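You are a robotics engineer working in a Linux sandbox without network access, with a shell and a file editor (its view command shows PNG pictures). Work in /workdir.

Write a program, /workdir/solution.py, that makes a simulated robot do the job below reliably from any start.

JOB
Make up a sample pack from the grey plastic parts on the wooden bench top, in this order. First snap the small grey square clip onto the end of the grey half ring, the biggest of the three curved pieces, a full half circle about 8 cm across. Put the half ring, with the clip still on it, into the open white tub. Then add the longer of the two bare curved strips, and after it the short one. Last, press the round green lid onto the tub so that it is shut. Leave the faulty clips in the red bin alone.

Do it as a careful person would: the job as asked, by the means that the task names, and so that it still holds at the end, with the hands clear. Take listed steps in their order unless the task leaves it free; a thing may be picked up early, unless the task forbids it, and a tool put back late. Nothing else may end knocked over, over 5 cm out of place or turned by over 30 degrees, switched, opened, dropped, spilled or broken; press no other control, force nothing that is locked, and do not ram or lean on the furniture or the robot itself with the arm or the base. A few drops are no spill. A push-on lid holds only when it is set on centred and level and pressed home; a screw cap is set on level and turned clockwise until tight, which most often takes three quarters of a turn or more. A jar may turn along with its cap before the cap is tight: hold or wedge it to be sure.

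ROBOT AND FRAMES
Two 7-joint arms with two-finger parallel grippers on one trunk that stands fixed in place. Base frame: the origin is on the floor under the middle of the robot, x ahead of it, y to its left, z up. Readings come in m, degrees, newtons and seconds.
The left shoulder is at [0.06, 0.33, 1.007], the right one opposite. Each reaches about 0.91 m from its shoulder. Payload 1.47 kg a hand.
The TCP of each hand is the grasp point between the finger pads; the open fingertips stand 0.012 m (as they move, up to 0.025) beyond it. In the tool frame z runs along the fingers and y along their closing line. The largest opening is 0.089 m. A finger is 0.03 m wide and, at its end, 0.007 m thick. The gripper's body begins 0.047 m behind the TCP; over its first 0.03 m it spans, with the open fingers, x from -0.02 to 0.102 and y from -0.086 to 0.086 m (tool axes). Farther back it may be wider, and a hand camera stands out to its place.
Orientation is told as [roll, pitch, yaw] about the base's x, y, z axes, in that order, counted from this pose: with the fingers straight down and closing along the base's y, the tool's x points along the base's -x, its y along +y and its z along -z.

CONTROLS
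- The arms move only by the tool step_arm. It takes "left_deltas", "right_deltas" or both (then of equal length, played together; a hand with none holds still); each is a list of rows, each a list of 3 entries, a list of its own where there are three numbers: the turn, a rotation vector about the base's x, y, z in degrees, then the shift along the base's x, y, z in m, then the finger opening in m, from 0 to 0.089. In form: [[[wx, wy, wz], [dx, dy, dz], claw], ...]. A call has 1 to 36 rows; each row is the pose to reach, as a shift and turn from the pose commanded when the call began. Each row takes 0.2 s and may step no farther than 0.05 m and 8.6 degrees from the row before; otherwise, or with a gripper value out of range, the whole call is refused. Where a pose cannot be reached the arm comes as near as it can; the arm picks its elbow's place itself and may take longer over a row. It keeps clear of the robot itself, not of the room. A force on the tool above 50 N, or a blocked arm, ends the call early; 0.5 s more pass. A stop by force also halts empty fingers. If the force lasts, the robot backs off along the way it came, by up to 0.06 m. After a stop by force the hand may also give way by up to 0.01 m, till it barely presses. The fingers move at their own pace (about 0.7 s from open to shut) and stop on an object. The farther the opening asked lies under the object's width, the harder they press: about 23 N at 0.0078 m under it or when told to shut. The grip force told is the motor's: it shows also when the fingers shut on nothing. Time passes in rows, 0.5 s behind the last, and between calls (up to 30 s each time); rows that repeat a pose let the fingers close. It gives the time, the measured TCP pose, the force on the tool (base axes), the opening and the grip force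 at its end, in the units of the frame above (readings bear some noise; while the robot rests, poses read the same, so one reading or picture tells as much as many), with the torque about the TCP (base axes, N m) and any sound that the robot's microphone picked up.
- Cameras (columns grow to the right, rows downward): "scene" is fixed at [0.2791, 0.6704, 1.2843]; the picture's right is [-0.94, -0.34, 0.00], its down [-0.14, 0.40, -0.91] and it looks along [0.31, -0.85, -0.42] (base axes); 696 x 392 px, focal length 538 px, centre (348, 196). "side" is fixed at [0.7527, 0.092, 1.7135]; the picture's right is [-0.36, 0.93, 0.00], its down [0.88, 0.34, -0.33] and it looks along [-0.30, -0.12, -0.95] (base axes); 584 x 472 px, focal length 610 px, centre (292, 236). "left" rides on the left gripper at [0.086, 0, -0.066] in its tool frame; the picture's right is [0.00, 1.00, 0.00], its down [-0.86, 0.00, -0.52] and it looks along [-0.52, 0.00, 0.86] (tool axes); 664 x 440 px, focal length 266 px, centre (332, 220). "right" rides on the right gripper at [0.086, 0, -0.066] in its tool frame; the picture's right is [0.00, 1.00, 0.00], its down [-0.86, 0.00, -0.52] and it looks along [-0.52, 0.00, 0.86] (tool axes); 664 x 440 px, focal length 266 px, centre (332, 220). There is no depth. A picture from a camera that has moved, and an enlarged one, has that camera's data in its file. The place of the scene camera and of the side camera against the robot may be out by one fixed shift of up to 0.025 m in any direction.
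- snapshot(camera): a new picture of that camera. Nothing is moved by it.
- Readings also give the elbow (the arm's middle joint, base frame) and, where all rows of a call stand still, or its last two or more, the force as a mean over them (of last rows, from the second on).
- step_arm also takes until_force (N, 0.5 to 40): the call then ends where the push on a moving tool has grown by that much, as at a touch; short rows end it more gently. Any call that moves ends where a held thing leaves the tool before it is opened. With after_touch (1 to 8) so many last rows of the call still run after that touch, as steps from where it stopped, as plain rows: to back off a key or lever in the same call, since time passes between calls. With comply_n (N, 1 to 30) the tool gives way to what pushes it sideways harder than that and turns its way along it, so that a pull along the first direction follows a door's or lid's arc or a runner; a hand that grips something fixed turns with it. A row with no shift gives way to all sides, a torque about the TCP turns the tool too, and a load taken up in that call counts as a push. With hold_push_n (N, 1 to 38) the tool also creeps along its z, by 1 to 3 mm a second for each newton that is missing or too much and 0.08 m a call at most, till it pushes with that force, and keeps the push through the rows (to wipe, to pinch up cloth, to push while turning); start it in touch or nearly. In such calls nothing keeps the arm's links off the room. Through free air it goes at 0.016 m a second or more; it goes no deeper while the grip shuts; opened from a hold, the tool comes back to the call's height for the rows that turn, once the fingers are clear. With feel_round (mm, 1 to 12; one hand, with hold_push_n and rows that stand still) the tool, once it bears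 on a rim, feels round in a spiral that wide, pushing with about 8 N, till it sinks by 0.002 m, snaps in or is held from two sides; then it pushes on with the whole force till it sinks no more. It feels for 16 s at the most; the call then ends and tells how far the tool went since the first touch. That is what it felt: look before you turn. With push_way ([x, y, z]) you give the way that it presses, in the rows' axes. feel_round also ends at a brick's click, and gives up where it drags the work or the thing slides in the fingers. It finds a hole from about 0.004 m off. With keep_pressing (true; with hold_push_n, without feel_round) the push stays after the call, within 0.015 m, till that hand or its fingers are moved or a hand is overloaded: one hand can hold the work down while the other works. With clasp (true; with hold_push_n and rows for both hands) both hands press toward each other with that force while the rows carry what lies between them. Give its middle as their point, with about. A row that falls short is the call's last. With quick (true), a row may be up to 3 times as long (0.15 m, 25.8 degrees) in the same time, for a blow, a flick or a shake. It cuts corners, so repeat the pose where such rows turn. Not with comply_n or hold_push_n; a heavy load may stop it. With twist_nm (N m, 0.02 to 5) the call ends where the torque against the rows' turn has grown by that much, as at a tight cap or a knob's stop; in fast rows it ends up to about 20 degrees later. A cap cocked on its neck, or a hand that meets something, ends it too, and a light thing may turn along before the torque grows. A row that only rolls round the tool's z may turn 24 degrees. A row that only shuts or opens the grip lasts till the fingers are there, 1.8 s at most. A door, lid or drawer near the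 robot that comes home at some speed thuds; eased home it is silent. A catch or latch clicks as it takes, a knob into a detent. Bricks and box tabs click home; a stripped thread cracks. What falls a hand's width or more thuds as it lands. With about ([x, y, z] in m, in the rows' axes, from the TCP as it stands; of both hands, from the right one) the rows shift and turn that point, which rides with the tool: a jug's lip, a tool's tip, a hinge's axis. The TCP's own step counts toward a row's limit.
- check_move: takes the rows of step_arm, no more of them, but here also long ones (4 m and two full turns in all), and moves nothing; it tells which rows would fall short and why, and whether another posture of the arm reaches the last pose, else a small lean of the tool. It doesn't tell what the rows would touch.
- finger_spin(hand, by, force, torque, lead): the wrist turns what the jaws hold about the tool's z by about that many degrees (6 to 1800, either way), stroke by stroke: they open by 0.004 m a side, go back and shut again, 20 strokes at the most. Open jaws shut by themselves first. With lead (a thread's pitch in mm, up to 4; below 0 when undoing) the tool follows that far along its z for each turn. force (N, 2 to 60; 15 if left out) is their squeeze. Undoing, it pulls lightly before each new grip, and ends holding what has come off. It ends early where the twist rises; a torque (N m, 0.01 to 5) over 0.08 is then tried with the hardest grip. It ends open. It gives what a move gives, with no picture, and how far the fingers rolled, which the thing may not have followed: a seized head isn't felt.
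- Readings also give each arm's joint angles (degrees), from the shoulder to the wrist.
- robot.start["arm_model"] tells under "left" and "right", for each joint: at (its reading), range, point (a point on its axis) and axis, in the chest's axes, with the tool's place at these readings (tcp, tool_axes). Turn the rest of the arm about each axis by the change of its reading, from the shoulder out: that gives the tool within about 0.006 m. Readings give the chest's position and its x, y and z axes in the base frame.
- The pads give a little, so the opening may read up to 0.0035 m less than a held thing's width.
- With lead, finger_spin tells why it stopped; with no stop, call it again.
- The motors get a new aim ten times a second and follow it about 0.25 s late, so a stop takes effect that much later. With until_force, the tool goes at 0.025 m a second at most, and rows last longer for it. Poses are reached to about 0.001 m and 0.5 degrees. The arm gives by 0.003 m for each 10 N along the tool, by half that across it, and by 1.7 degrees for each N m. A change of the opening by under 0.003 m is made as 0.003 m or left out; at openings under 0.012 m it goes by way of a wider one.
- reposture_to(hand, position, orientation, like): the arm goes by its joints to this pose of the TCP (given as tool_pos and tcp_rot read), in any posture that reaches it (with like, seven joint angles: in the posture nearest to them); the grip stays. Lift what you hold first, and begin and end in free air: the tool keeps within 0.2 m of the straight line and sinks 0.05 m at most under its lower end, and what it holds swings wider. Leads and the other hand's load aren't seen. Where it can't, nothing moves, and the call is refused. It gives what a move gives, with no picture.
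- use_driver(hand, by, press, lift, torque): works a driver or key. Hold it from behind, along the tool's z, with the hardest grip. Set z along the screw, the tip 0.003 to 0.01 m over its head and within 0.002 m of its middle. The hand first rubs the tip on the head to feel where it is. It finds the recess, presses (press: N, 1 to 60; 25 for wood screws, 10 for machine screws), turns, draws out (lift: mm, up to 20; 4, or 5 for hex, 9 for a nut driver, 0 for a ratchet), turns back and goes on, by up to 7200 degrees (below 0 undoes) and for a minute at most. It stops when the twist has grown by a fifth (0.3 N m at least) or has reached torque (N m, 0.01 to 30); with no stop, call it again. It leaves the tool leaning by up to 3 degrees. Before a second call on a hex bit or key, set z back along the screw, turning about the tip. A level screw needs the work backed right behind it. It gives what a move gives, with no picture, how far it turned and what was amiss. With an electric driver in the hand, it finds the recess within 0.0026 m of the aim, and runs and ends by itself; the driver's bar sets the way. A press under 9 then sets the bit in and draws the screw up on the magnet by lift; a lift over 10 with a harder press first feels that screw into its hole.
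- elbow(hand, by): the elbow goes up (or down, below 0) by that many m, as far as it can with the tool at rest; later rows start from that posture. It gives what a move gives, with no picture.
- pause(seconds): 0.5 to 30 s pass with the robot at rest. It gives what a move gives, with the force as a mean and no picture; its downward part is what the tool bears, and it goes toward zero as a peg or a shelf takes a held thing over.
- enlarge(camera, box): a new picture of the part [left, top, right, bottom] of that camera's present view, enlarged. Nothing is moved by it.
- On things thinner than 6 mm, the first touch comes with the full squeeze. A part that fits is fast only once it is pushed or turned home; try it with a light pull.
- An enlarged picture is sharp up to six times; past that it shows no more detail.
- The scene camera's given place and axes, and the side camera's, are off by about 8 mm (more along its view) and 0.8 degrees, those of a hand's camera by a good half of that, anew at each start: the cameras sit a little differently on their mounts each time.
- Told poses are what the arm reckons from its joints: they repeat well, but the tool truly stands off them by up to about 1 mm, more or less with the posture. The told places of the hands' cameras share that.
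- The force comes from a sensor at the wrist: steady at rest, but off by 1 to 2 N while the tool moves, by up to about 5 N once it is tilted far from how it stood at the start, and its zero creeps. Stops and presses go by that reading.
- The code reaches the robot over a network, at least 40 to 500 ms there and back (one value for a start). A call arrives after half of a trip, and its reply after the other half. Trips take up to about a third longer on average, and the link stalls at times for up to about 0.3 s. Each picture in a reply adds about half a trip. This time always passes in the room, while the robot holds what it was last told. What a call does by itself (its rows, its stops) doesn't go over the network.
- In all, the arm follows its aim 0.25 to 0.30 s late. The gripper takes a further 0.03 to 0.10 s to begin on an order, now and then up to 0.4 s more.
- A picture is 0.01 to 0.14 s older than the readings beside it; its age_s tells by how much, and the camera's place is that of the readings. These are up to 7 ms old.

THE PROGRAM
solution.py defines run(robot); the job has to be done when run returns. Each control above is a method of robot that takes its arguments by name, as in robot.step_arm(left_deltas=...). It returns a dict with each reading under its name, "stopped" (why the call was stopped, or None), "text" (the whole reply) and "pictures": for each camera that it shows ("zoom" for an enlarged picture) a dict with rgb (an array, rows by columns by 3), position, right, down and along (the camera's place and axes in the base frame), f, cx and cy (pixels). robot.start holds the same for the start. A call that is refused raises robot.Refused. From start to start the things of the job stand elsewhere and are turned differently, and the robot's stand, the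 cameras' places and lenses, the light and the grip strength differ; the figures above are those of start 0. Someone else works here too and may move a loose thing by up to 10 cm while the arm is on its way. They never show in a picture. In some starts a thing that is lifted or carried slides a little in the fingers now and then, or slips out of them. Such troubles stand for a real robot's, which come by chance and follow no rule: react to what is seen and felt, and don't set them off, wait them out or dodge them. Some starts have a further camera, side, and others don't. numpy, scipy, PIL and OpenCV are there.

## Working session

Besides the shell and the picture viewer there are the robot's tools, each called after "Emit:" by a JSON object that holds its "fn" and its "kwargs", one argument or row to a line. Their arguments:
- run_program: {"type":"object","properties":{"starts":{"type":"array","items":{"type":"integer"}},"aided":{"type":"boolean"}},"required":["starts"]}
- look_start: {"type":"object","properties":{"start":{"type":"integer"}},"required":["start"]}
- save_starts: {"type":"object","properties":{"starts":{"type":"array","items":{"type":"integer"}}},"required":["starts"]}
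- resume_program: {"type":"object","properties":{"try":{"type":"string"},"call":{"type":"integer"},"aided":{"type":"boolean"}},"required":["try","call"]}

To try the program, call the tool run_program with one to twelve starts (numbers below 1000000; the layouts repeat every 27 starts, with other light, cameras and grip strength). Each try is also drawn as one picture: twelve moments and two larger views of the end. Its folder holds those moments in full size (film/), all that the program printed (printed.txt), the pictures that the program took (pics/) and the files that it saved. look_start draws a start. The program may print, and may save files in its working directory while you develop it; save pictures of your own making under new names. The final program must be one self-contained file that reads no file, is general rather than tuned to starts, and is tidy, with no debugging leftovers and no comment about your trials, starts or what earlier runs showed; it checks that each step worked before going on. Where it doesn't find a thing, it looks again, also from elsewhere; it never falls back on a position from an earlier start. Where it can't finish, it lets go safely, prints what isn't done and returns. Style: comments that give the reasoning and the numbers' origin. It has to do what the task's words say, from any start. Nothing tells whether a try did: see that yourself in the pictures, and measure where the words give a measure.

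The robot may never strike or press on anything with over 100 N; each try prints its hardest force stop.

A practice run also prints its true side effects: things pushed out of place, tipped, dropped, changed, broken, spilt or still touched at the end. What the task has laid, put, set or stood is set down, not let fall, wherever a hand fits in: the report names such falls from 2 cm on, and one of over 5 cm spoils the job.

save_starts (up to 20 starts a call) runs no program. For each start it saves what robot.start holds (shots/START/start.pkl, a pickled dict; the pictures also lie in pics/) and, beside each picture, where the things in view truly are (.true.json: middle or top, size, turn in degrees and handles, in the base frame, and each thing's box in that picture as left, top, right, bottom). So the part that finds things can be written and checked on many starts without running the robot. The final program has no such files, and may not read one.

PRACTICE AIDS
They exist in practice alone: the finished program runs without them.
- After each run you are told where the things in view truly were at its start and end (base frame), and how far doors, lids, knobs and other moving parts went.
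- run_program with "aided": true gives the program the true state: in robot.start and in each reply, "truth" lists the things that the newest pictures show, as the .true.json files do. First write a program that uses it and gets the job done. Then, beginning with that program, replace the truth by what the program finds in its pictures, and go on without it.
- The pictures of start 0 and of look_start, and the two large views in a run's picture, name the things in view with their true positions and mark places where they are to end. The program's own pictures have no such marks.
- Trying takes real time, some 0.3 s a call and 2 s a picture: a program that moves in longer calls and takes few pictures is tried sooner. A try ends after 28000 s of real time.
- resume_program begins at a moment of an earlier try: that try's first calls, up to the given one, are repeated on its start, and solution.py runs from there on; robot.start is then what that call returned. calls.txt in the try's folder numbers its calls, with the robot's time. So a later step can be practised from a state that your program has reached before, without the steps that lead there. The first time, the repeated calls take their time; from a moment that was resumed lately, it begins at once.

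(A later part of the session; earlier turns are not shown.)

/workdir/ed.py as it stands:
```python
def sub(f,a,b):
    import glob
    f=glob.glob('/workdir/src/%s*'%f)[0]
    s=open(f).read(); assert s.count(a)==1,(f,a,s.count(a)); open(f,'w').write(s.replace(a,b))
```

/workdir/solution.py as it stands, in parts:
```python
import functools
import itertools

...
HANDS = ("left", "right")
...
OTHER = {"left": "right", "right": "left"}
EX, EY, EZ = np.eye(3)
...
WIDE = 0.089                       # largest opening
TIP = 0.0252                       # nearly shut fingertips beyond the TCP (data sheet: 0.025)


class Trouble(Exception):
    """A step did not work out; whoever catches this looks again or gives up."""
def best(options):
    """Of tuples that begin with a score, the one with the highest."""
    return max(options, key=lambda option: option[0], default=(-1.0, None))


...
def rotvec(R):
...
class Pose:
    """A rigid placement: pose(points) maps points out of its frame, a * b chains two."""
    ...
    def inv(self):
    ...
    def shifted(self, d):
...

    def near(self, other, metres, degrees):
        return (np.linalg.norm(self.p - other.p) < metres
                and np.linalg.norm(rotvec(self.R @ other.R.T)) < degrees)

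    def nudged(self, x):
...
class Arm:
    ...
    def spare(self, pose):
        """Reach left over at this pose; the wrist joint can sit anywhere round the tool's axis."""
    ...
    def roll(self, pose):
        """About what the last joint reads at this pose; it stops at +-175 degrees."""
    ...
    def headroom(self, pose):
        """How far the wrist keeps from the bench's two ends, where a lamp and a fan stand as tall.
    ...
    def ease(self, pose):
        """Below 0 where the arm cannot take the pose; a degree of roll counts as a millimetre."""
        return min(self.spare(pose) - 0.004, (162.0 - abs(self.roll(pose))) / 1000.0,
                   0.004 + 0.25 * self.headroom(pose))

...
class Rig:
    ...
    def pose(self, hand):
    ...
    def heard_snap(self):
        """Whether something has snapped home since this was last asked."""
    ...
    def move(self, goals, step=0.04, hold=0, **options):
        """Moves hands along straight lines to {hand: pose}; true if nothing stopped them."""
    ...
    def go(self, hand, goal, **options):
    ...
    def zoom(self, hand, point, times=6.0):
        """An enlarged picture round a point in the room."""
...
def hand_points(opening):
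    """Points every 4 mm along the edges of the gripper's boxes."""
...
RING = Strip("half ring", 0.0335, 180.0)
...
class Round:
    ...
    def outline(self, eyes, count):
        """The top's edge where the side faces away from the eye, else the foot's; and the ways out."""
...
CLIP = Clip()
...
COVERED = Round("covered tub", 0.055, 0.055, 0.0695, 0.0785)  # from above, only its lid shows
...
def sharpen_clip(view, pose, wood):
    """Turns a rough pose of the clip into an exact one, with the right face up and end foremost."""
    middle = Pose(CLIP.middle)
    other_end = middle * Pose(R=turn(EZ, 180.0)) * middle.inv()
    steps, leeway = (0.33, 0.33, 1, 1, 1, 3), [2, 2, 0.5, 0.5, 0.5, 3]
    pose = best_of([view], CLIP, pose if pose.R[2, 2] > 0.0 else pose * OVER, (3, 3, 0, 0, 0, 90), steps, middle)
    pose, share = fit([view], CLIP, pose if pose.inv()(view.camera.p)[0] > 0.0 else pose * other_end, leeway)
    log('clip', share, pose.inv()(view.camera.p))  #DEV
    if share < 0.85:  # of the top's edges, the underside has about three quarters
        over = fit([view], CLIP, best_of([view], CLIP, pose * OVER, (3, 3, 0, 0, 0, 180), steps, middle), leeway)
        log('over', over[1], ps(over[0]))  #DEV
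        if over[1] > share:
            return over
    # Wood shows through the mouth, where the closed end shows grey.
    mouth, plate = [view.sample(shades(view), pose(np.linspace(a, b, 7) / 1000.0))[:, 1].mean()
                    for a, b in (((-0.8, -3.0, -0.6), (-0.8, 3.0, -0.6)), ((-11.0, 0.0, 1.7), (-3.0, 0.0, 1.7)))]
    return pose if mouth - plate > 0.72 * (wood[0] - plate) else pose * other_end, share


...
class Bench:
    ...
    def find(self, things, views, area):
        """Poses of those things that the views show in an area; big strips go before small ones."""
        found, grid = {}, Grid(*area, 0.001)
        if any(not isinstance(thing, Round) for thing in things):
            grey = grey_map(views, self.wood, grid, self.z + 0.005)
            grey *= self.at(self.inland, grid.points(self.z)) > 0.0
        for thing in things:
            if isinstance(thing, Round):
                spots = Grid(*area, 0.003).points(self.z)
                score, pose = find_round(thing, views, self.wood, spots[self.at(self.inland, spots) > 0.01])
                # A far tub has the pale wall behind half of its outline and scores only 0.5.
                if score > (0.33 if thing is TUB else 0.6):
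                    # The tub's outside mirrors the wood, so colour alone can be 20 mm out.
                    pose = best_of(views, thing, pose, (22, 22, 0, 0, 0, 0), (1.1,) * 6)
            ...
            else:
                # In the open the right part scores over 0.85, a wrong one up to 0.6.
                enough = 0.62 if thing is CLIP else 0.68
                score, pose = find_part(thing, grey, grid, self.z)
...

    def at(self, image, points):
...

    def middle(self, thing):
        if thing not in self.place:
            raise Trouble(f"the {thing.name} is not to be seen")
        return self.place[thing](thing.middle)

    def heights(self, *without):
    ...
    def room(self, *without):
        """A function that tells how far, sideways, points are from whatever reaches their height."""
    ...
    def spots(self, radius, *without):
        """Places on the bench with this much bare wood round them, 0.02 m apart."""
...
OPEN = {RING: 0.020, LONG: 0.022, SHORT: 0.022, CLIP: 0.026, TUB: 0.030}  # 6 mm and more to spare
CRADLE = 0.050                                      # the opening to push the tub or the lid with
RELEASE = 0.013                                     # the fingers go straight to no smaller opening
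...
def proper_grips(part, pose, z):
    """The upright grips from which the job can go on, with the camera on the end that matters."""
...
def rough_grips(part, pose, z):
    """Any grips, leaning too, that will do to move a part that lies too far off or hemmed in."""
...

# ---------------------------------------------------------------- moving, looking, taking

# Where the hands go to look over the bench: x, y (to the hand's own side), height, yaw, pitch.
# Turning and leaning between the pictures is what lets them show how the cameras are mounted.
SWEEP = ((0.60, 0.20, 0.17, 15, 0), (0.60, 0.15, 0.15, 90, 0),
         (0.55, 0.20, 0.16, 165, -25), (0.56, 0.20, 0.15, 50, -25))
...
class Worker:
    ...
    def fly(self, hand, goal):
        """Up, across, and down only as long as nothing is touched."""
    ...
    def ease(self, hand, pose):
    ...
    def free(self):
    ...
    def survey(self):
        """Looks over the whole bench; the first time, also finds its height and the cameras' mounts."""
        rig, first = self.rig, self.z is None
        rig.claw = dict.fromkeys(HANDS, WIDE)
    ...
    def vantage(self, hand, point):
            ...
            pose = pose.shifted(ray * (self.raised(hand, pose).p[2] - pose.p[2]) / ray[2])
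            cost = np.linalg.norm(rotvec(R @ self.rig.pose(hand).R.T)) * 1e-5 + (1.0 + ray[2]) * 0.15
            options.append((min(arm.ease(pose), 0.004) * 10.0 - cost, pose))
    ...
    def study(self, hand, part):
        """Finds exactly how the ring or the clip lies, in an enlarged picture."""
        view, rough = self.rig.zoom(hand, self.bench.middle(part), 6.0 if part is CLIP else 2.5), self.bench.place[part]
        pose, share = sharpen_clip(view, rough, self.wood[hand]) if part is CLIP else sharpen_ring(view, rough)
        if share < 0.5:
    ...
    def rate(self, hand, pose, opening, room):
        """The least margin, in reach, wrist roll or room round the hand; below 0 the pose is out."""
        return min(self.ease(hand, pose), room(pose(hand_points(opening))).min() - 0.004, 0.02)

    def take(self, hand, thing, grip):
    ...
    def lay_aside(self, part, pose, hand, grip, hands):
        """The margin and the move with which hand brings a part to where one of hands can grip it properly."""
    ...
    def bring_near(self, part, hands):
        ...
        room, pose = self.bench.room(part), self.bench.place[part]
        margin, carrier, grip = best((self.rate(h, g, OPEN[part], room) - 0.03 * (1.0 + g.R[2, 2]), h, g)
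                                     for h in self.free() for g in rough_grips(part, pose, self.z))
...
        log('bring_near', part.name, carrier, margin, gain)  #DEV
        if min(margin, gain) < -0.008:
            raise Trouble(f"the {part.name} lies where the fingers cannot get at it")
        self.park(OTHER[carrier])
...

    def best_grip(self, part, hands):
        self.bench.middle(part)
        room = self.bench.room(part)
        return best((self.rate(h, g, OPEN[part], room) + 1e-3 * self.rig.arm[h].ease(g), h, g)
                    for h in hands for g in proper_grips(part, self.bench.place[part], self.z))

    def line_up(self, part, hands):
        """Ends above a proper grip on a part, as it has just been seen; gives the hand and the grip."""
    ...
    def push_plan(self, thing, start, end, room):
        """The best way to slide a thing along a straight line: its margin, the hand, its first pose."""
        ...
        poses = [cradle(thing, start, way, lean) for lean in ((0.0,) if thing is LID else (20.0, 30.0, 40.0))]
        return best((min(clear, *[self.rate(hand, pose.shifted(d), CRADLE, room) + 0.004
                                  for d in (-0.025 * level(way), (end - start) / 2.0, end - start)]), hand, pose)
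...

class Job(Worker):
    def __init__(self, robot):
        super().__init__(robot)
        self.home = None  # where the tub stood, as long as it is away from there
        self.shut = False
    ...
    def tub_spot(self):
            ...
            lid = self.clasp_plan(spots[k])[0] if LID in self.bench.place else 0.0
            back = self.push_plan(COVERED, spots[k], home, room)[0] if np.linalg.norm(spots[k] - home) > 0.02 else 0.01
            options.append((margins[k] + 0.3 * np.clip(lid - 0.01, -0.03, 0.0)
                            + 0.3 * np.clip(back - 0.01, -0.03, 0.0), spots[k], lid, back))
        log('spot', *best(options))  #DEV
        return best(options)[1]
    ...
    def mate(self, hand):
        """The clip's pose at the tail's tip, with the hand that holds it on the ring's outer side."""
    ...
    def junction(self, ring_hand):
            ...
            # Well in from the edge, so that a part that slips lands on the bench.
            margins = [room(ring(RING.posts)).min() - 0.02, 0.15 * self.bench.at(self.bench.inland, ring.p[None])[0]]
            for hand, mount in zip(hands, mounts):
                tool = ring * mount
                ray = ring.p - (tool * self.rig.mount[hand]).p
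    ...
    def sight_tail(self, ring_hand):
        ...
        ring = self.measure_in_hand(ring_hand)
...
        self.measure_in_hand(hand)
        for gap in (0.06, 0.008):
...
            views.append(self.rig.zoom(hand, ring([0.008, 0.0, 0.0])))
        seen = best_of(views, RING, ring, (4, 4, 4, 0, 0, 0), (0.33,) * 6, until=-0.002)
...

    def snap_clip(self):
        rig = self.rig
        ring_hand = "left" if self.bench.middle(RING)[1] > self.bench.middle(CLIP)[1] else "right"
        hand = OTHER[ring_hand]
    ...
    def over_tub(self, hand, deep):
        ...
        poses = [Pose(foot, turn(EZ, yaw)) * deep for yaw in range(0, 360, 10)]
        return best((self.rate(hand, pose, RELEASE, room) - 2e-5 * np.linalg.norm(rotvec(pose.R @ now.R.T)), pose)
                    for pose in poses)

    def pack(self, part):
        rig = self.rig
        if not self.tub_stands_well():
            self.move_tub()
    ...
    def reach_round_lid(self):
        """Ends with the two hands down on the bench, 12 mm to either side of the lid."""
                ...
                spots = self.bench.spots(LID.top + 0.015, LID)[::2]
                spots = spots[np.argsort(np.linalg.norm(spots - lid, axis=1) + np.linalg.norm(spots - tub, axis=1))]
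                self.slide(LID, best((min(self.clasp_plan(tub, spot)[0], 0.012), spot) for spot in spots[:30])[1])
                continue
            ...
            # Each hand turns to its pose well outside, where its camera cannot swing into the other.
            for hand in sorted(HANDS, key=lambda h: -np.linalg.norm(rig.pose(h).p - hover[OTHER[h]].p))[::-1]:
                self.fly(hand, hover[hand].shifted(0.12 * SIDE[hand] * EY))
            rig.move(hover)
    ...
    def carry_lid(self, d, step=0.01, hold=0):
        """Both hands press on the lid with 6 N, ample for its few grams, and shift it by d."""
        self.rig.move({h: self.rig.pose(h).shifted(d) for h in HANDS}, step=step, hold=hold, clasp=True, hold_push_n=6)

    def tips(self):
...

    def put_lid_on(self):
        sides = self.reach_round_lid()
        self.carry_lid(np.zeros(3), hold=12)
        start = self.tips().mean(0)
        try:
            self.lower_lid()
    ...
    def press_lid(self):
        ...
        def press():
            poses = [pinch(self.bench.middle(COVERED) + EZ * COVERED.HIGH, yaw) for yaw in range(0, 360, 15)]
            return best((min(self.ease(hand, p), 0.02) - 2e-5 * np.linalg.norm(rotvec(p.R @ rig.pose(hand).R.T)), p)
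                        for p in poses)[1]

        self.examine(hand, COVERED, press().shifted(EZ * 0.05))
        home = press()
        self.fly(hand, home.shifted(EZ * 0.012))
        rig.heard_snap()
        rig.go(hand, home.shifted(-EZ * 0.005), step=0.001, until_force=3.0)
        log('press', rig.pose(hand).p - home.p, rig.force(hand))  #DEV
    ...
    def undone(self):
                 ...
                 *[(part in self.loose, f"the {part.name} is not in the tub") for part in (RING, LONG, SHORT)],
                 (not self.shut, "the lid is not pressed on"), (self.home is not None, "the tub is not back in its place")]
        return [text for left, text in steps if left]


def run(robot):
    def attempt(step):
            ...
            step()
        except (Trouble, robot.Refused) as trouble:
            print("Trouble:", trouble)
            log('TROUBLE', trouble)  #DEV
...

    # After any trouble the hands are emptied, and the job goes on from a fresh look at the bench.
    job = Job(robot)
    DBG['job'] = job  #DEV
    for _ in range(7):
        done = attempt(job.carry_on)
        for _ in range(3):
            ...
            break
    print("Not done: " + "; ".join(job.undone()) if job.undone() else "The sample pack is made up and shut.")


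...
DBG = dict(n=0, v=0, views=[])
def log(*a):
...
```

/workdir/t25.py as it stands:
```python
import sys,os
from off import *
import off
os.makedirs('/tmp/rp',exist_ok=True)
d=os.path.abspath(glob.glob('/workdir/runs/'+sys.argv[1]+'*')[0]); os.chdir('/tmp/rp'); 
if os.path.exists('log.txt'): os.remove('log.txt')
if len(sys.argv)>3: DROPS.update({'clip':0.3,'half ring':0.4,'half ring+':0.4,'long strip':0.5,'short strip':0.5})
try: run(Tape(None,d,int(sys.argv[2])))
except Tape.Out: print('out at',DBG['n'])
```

View /tmp/m.png

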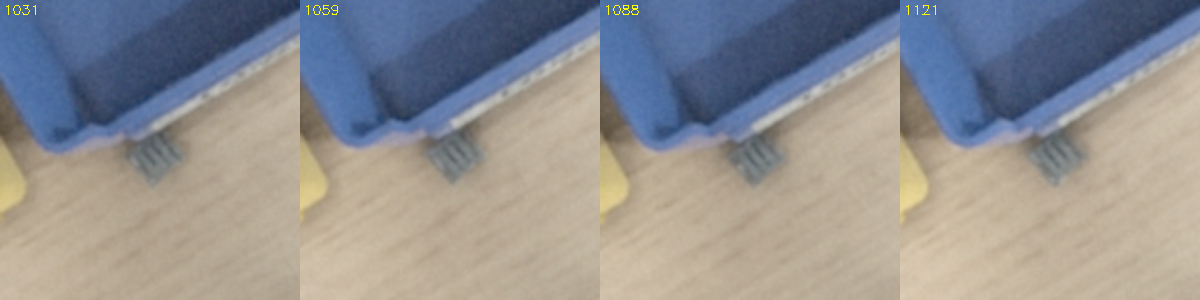

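```bash
cd /workdir && grep -h 'bring_near\|\] carry ' runs/02[4-7]_*/log.txt | awk '{ if ($2=="carry") printf "c%.3f ", $4; else printf "[%s %s %s] ", $3,$(NF-1),$NF }'; echo; grep -h '\] slide' runs/02[457]_*/log.txt | awk '{printf "%.4f ", $6}'; echo;  grep -h '\] clasp' runs/02[457]_*/log.txt | awk '{printf "%.4f ", $3}'; echo; grep -h '\] deep' runs/02[457]_*/log.txt | awk '{print $NF}' | sort -g | head -3; grep -h '\] junction' runs/02[457]_*/log.txt | awk '{print $3}' | sort -g | head -3;  grep -h 'lid in hands' runs/02[457]_*/log.txt | awk '{print $5}' | sort -g | head -4; grep -h 'lid off' runs/02[457]_*/log.txt | awk '{print $4}' | sort -g | head -4; grep -h 'in hand ' runs/02[457]_*/log.txt | awk '{print ($4=="clip")?$5" clip":$6" ring"}' | sort -g | head -4; grep -h '\] tail' runs/02[457]_*/log.txt | awk '{print $3}' | sort -g | head -3; grep -h "STOP" runs/02[457]_*/log.txt | grep -o "{[^}]*}" | sort | uniq -c
```

```text
c0.020 c0.020 c-0.003 c0.020 c0.020 c0.020 [clip 0.02 0.0194] c0.020 c0.020 c0.020 c0.020 [clip 0.0188 0.0199] c0.020 c0.019 c0.020 c0.020 c0.019 c0.020 c0.020 c0.019 c0.012 c0.012 c0.012 [clip -0.005 0.02] [clip -0.005 0.02] [clip -0.005 0.02] [clip 0.019 0.02] c0.012 [half 0.011 0.02] c0.012 c0.012 c0.012 c0.011 c0.012 [clip 0.017 0.0199] c0.012 c0.012 c0.012 c0.012 c0.012 c0.012 c0.012 c0.012 
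0.0048 0.0073 0.0031 0.0073 0.0073 0.0043 0.0080 0.0055 0.0080 0.0000 0.0000 0.0085 0.0073 0.0073 0.0043 0.0085 0.0073 0.0073 0.0073 0.0080 0.0043 0.0000 0.0120 0.0226 0.0073 0.0073 0.0055 0.0073 0.0092 0.0073 
0.0178 0.0178 0.0142 0.0180 0.0180 0.0159 0.0076 0.0166 0.0171 0.0180 0.0161 0.0160 0.0097 0.0097 0.0178 0.0180 0.0158 0.0178 0.0172 0.0190 0.0180 0.0184 0.0140 0.0142 0.0053 0.0059 0.0180 0.0180 0.0180 0.0158 0.0180 0.0180 
0.003
0.0055
0.0068
0.0171
0.0171
0.0171
0.6408
0.6789
0.6863
0.7064
0.0
0.0
0.6962
0.7105
0.9091 ring
0.9091 ring
0.9255 clip
0.9318 ring
0.6071
0.625
0.6429
     36 {'until_force': 2.5}
    231 {'until_force': 3.0}
```

```bash
cd /workdir && cat > e36.py <<'E'
from ed import sub
sub('70','''        gain, move = self.lay_aside(part, pose, carrier, grip, hands)
        log('bring_near', part.name, carrier, margin, gain)  #DEV
        if min(margin, gain) < -0.008:
''','''        gain, move = self.lay_aside(part, pose, carrier, grip, hands)
        log('bring_near', part.name, carrier, gain)  #DEV
        if min(self.rate(carrier, grip, OPEN[part], room), gain) <= -SLACK:
''')
sub('70','''        margin, carrier, grip = best((self.rate(h, g, OPEN[part], room) - 0.03 * (1.0 + g.R[2, 2]), h, g)
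                                     for h in self.free() for g in rough_grips(part, pose, self.z))
''','''        _, carrier, grip = best((self.rate(h, g, OPEN[part], room) - 0.03 * (1.0 + g.R[2, 2]), h, g)
                                for h in self.free() for g in rough_grips(part, pose, self.z))
''')
sub('70','''        """The least margin, in reach, wrist roll or room round the hand; below 0 the pose is out."""
        return min(self.ease(hand, pose), room(pose(hand_points(opening))).min() - 0.004, 0.02)
''','''        """The least margin, in reach, wrist roll or room round the hand; over 20 mm, all are alike."""
        return min(self.ease(hand, pose), float(room(pose(hand_points(opening))).min()) - SLACK, 0.02)
''')
sub('10','''TIP = 0.0252                       # nearly shut fingertips beyond the TCP (data sheet: 0.025)
''','''TIP = 0.0252                       # nearly shut fingertips beyond the TCP (data sheet: 0.025)
SLACK = 0.004                      # kept in reach and round the hand: a margin of -SLACK means none is left
''')
sub('10','''        return min(self.spare(pose) - 0.004, (162.0 - abs(self.roll(pose))) / 1000.0,
                   0.004 + 0.25 * self.headroom(pose))''','''        return min(self.spare(pose) - SLACK, (162.0 - abs(self.roll(pose))) / 1000.0,
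                   SLACK + 0.25 * self.headroom(pose))''')
sub('70','''self.rate(hand, pose.shifted(d), CRADLE, room) + 0.004''','''self.rate(hand, pose.shifted(d), CRADLE, room) + SLACK''')
sub('10','''import functools
''','''"""Makes up the sample pack: clip onto the half ring, ring and strips into the tub, lid on.

Only the two hand cameras are used; they are in every set-up and come close enough for a 14 mm clip.

1. The hands feel the bench's height, and look over it from several poses. The wood's grain in those
   views gives the cameras' true mounts, and the bare wood in them gives a map of the obstacles.
2. One hand takes the clip, the other the half ring. In the air, the clip is steered over the ring's
   straight tail by sight and touch, pressed till it snaps, and tried with a light pull.
3. The ring, the long strip and the short strip are lowered into the tub, in that order.
4. The lid is wider than a gripper opens, so both hands clasp it and set it on; one presses it shut.
   For that, the tub is first carried to where both hands reach, and in the end it is slid back.

Every thing is looked at again just before a hand goes to it, because it may have been moved, and
every reading tells whether a held part is still there. After any trouble the hands are emptied, and
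the job goes on from a fresh look over the bench. Lengths are in metres unless mm are named.
"""
import functools
''')
sub('50','''                # In the open the right part scores over 0.85, a wrong one up to 0.6.
''','''                # Up to 0.6 of a stencil can lie on one of the other parts; a strip's needs more to spare.
''')
sub('50','''                # A far tub has the pale wall behind half of its outline and scores only 0.5.
''','''                # The pale wall behind a far tub can hide half of its outline.
''')
sub('40','''# of the top's edges, the underside has about three quarters''','''# the underside has three quarters of the top's edges''')
sub('85','''    # After any trouble the hands are emptied, and the job goes on from a fresh look at the bench.
    job = Job(robot)
    DBG['job'] = job  #DEV
    for _ in range(7):
''','''    job = Job(robot)
    DBG['job'] = job  #DEV
    for _ in range(7):  # enough for a mishap with each of the six things
''')
E
python3 e36.py
cat > fin.sh <<'E'
#!/bin/bash
# the finished program: no development lines
cd /workdir; cat src/[1-8]*.py | grep -v '#DEV' > solution.py
python3 - <<'P'
import ast,builtins,re
s=open('solution.py').read(); t=ast.parse(s)
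stores=set(dir(builtins)); loads={}; attrs=set()
for n in ast.walk(t):
    if isinstance(n,(ast.FunctionDef,ast.ClassDef)): stores.add(n.name)
    elif isinstance(n,ast.arg): stores.add(n.arg)
    elif isinstance(n,ast.alias): stores.add((n.asname or n.name).split('.')[0])
    elif isinstance(n,ast.ExceptHandler) and n.name: stores.add(n.name)
    elif isinstance(n,ast.Attribute) and isinstance(n.ctx,ast.Load): attrs.add(n.attr)
    elif isinstance(n,ast.Name):
        (stores.add(n.id) if isinstance(n.ctx,ast.Store) else loads.setdefault(n.id,n.lineno))
print('undefined',{k:v for k,v in loads.items() if k not in stores})
print('unused',sorted(k for k in stores-set(dir(builtins)) if k not in loads and k not in attrs))
for f in ast.walk(t):
    if isinstance(f,ast.FunctionDef):
        st={n.id for n in ast.walk(f) if isinstance(n,ast.Name) and isinstance(n.ctx,ast.Store)}|{a.arg for a in f.args.args}
        ld={n.id for n in ast.walk(f) if isinstance(n,ast.Name) and isinstance(n.ctx,ast.Load)}
        if st-ld-{'_','self'}: print('  local unused',f.name,st-ld-{'_','self'})
L=s.split('\n'); print(len(L),'lines; long:',[(i+1,len(l)) for i,l in enumerate(L) if len(l)>115])
print('words',[(i+1,l.strip()[:70]) for i,l in enumerate(L) if re.search(r'debug|truth|DBG|\blog\(|open\(|pickle|trial|tried',l) and 'np.log' not in l])
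P
E
chmod +x fin.sh; ./fin.sh
```

```text
undefined {}
unused ['_', '__call__', '__mul__', 'run']
  local unused edges {'until'}
  local unused edges {'until'}
1871 lines; long: [(1205, 120), (1412, 119), (1500, 117), (1523, 116), (1719, 116), (1740, 119), (1793, 116), (1849, 123)]
words [(8, 'straight tail by sight and touch, pressed till it snaps, and tried wit')]
```

```bash
cd /workdir && cat > e37.py <<'E'
from ed import sub
sub('10','''    return max(options, key=lambda option: option[0], default=(-1.0, None))
''','''    options = list(options)
    if not options:
        raise Trouble("the bench has no free place for this step")
    return max(options, key=lambda option: option[0])
''')
sub('85','''        except (Trouble, robot.Refused) as trouble:
''','''        except Exception as trouble:  # a refused call or anything unforeseen, too: the hands must let go
''')
sub('85','''    print("Not done: " + "; ".join(job.undone()) if job.undone() else "The sample pack is made up and shut.")
''','''    undone = job.undone()
    print("Not done: " + "; ".join(undone) if undone else "The sample pack is made up and shut.")
''')
sub('70','rig, first = self.rig, self.z is None','rig, first = self.rig, self.bench is None')
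sub('80','''        self.fly(hand, home.shifted(EZ * 0.012))
        rig.heard_snap()
''','''        self.fly(hand, home.shifted(EZ * 0.012))
''')
sub('80','''    def put_lid_on(self):
        sides = self.reach_round_lid()
''','''    def put_lid_on(self):
        """Sets the lid on the tub; if that goes wrong, a lid that is still held goes back where it lay."""
        sides = self.reach_round_lid()
        self.rig.heard_snap()  # any snap from here on is the lid's; a loose fit may take as it is set on
''')
sub('80','''    def snap_clip(self):
''','''    def snap_clip(self):
        """Ends with the clip on the half ring, and the ring still in one hand."""
''')
sub('80','''    def pack(self, part):
''','''    def pack(self, part):
        """Lowers a part into the tub as far as the hand goes, and lets go of it there."""
''')
sub('80','''class Job(Worker):
''','''class Job(Worker):
    """The steps of the job, and how far they have got."""

''')
sub('70','''    def best_grip(self, part, hands):
        self.bench.middle(part)
        room = self.bench.room(part)
''','''    def best_grip(self, part, hands):
        """The best proper grip on a part for one of these hands: its margin, the hand, its pose."""
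        pose, room = self.bench.pose(part), self.bench.room(part)
''')
sub('70','''for g in proper_grips(part, self.bench.place[part], self.z))

    def line_up''','''for g in proper_grips(part, pose, self.z))

    def line_up''')
sub('50','''    def middle(self, thing):
        if thing not in self.place:
            raise Trouble(f"the {thing.name} is not to be seen")
        return self.place[thing](thing.middle)
''','''    def pose(self, thing):
        if thing not in self.place:
            raise Trouble(f"the {thing.name} is not to be seen")
        return self.place[thing]

    def middle(self, thing):
        return self.pose(thing)(thing.middle)
''')
sub('70','''        view, rough = self.rig.zoom(hand, self.bench.middle(part), 6.0 if part is CLIP else 2.5), self.bench.place[part]
''','''        rough = self.bench.pose(part)
        view = self.rig.zoom(hand, rough(part.middle), 6.0 if part is CLIP else 2.5)
''')
sub('80','''            back = self.push_plan(COVERED, spots[k], home, room)[0] if np.linalg.norm(spots[k] - home) > 0.02 else 0.01
''','''            away = np.linalg.norm(spots[k] - home) > 0.02
            back = self.push_plan(COVERED, spots[k], home, room)[0] if away else 0.01
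''')
sub('80','''            options.append((margins[k] + 0.3 * np.clip(lid - 0.01, -0.03, 0.0)
                            + 0.3 * np.clip(back - 0.01, -0.03, 0.0), spots[k], lid, back))
''','''            # The lid can be slid nearer and the tub sent back by a detour, so these two count less.
            options.append((margins[k] + 0.3 * np.clip([lid - 0.01, back - 0.01], -0.03, 0.0).sum(), spots[k]))
''')
sub('80','''            margins = [room(ring(RING.posts)).min() - 0.02, 0.15 * self.bench.at(self.bench.inland, ring.p[None])[0]]
''','''            margins = [room(ring(RING.posts)).min() - 0.02,
                       0.15 * self.bench.at(self.bench.inland, ring.p[None])[0]]
''')
sub('80','''            self.rig.go(hand, ring * self.mate(hand) * Pose([-gap, 0.0, 0.0]) * self.held[hand][1].inv(), step=0.02)
''','''            self.rig.go(hand, before_tail(gap), step=0.02)
''')
sub('80','''        self.fly(hand, ring * self.mate(hand) * Pose([-0.06, 0.0, 0.0]) * self.held[hand][1].inv())
''','''
        def before_tail(gap):
            return ring * self.mate(hand) * Pose(-gap * EX) * self.held[hand][1].inv()

        self.fly(hand, before_tail(0.06))
''')
sub('80','''        self.rig.move({h: self.rig.pose(h).shifted(d) for h in HANDS}, step=step, hold=hold, clasp=True, hold_push_n=6)
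''','''        goals = {h: self.rig.pose(h).shifted(d) for h in HANDS}
        self.rig.move(goals, step=step, hold=hold, clasp=True, hold_push_n=6)
''')
sub('80','''                spots = spots[np.argsort(np.linalg.norm(spots - lid, axis=1) + np.linalg.norm(spots - tub, axis=1))]
''','''                spots = spots[np.argsort(sum(np.linalg.norm(spots - end, axis=1) for end in (lid, tub)))]
''')
sub('80','''            return best((min(self.ease(hand, p), 0.02) - 2e-5 * np.linalg.norm(rotvec(p.R @ rig.pose(hand).R.T)), p)
                        for p in poses)[1]
''','''            return best((min(self.ease(hand, pose), 0.02) - 2e-5 * pose.angle_to(rig.pose(hand)), pose)
                        for pose in poses)[1]
''')
sub('80','''        return best((self.rate(hand, pose, RELEASE, room) - 2e-5 * np.linalg.norm(rotvec(pose.R @ now.R.T)), pose)
                    for pose in poses)
''','''        return best((self.rate(hand, pose, RELEASE, room) - 2e-5 * pose.angle_to(now), pose) for pose in poses)
''')
sub('70','np.linalg.norm(rotvec(R @ self.rig.pose(hand).R.T)) * 1e-5','pose.angle_to(self.rig.pose(hand)) * 1e-5')
sub('10','''    def near(self, other, metres, degrees):
        return (np.linalg.norm(self.p - other.p) < metres
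                and np.linalg.norm(rotvec(self.R @ other.R.T)) < degrees)
''','''    def angle_to(self, other):
        return np.linalg.norm(rotvec(self.R @ other.R.T))

    def near(self, other, metres, degrees):
        return np.linalg.norm(self.p - other.p) < metres and self.angle_to(other) < degrees
''')
sub('80','''                 (not self.shut, "the lid is not pressed on"), (self.home is not None, "the tub is not back in its place")]
''','''                 (not self.shut, "the lid is not pressed on"),
                 (self.home is not None, "the tub is not back in its place")]
''')
sub('80','''            for hand in sorted(HANDS, key=lambda h: -np.linalg.norm(rig.pose(h).p - hover[OTHER[h]].p))[::-1]:
''','''            for hand in sorted(HANDS, key=lambda h: np.linalg.norm(rig.pose(h).p - hover[OTHER[h]].p)):
''')
sub('70','''# ---------------------------------------------------------------- moving, looking, taking
''','''# ---------------------------------------------------------------- moving, looking, taking

# Plans are chosen by their margin: the least room or reach, in metres, that is left anywhere along
# them. The small terms taken off a margin only break ties, for less turning or a shorter way.
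''')
E
python3 e37.py && ./fin.sh && sed -n '/^def run/,$p' solution.py && python3 t25.py 027_start145 400 2>&1 | tail -3; grep -c TROUB /tmp/rp/log.txt; tail -2 /tmp/rp/log.txt | cut -c1-120
```

```text
undefined {}
unused ['_', '__call__', '__mul__', 'run']
  local unused edges {'until'}
  local unused edges {'until'}
1896 lines; long: []
words [(8, 'straight tail by sight and touch, pressed till it snaps, and tried wit')]
def run(robot):
    def attempt(step):
        try:
            step()
        except Exception as trouble:  # a refused call or anything unforeseen, too: the hands must let go
            print("Trouble:", trouble)
            return False
        return True

    job = Job(robot)
    for _ in range(7):  # enough for a mishap with each of the six things
        done = attempt(job.carry_on)
        for _ in range(3):
            if attempt(job.recover):
                break
        if done:
            break
    undone = job.undone()
    print("Not done: " + "; ".join(undone) if undone else "The sample pack is made up and shut.")
The sample pack is made up and shut.
0
[249] find covered tub 0.9513 [601.8, -114.7, 819.6] [-0.0, -0.0, 0.0]
   #250 t519 step_  l [0.4196, 0.4213, 1.0392] [-0.1, 0.6, 90.1] F[0.0, -0.7, 0.1] op0.0500/0 q[-9, -21, -4, 125, 0, 75,
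```

```bash
cd /workdir && ./fin.sh >/dev/null && md5sum solution.py && cp solution.py final_a.py && grep -c 'DEV\|Tape' solution.py
```

```text
734d074abdaa04cd46f68395046e56d0  solution.py
0
```

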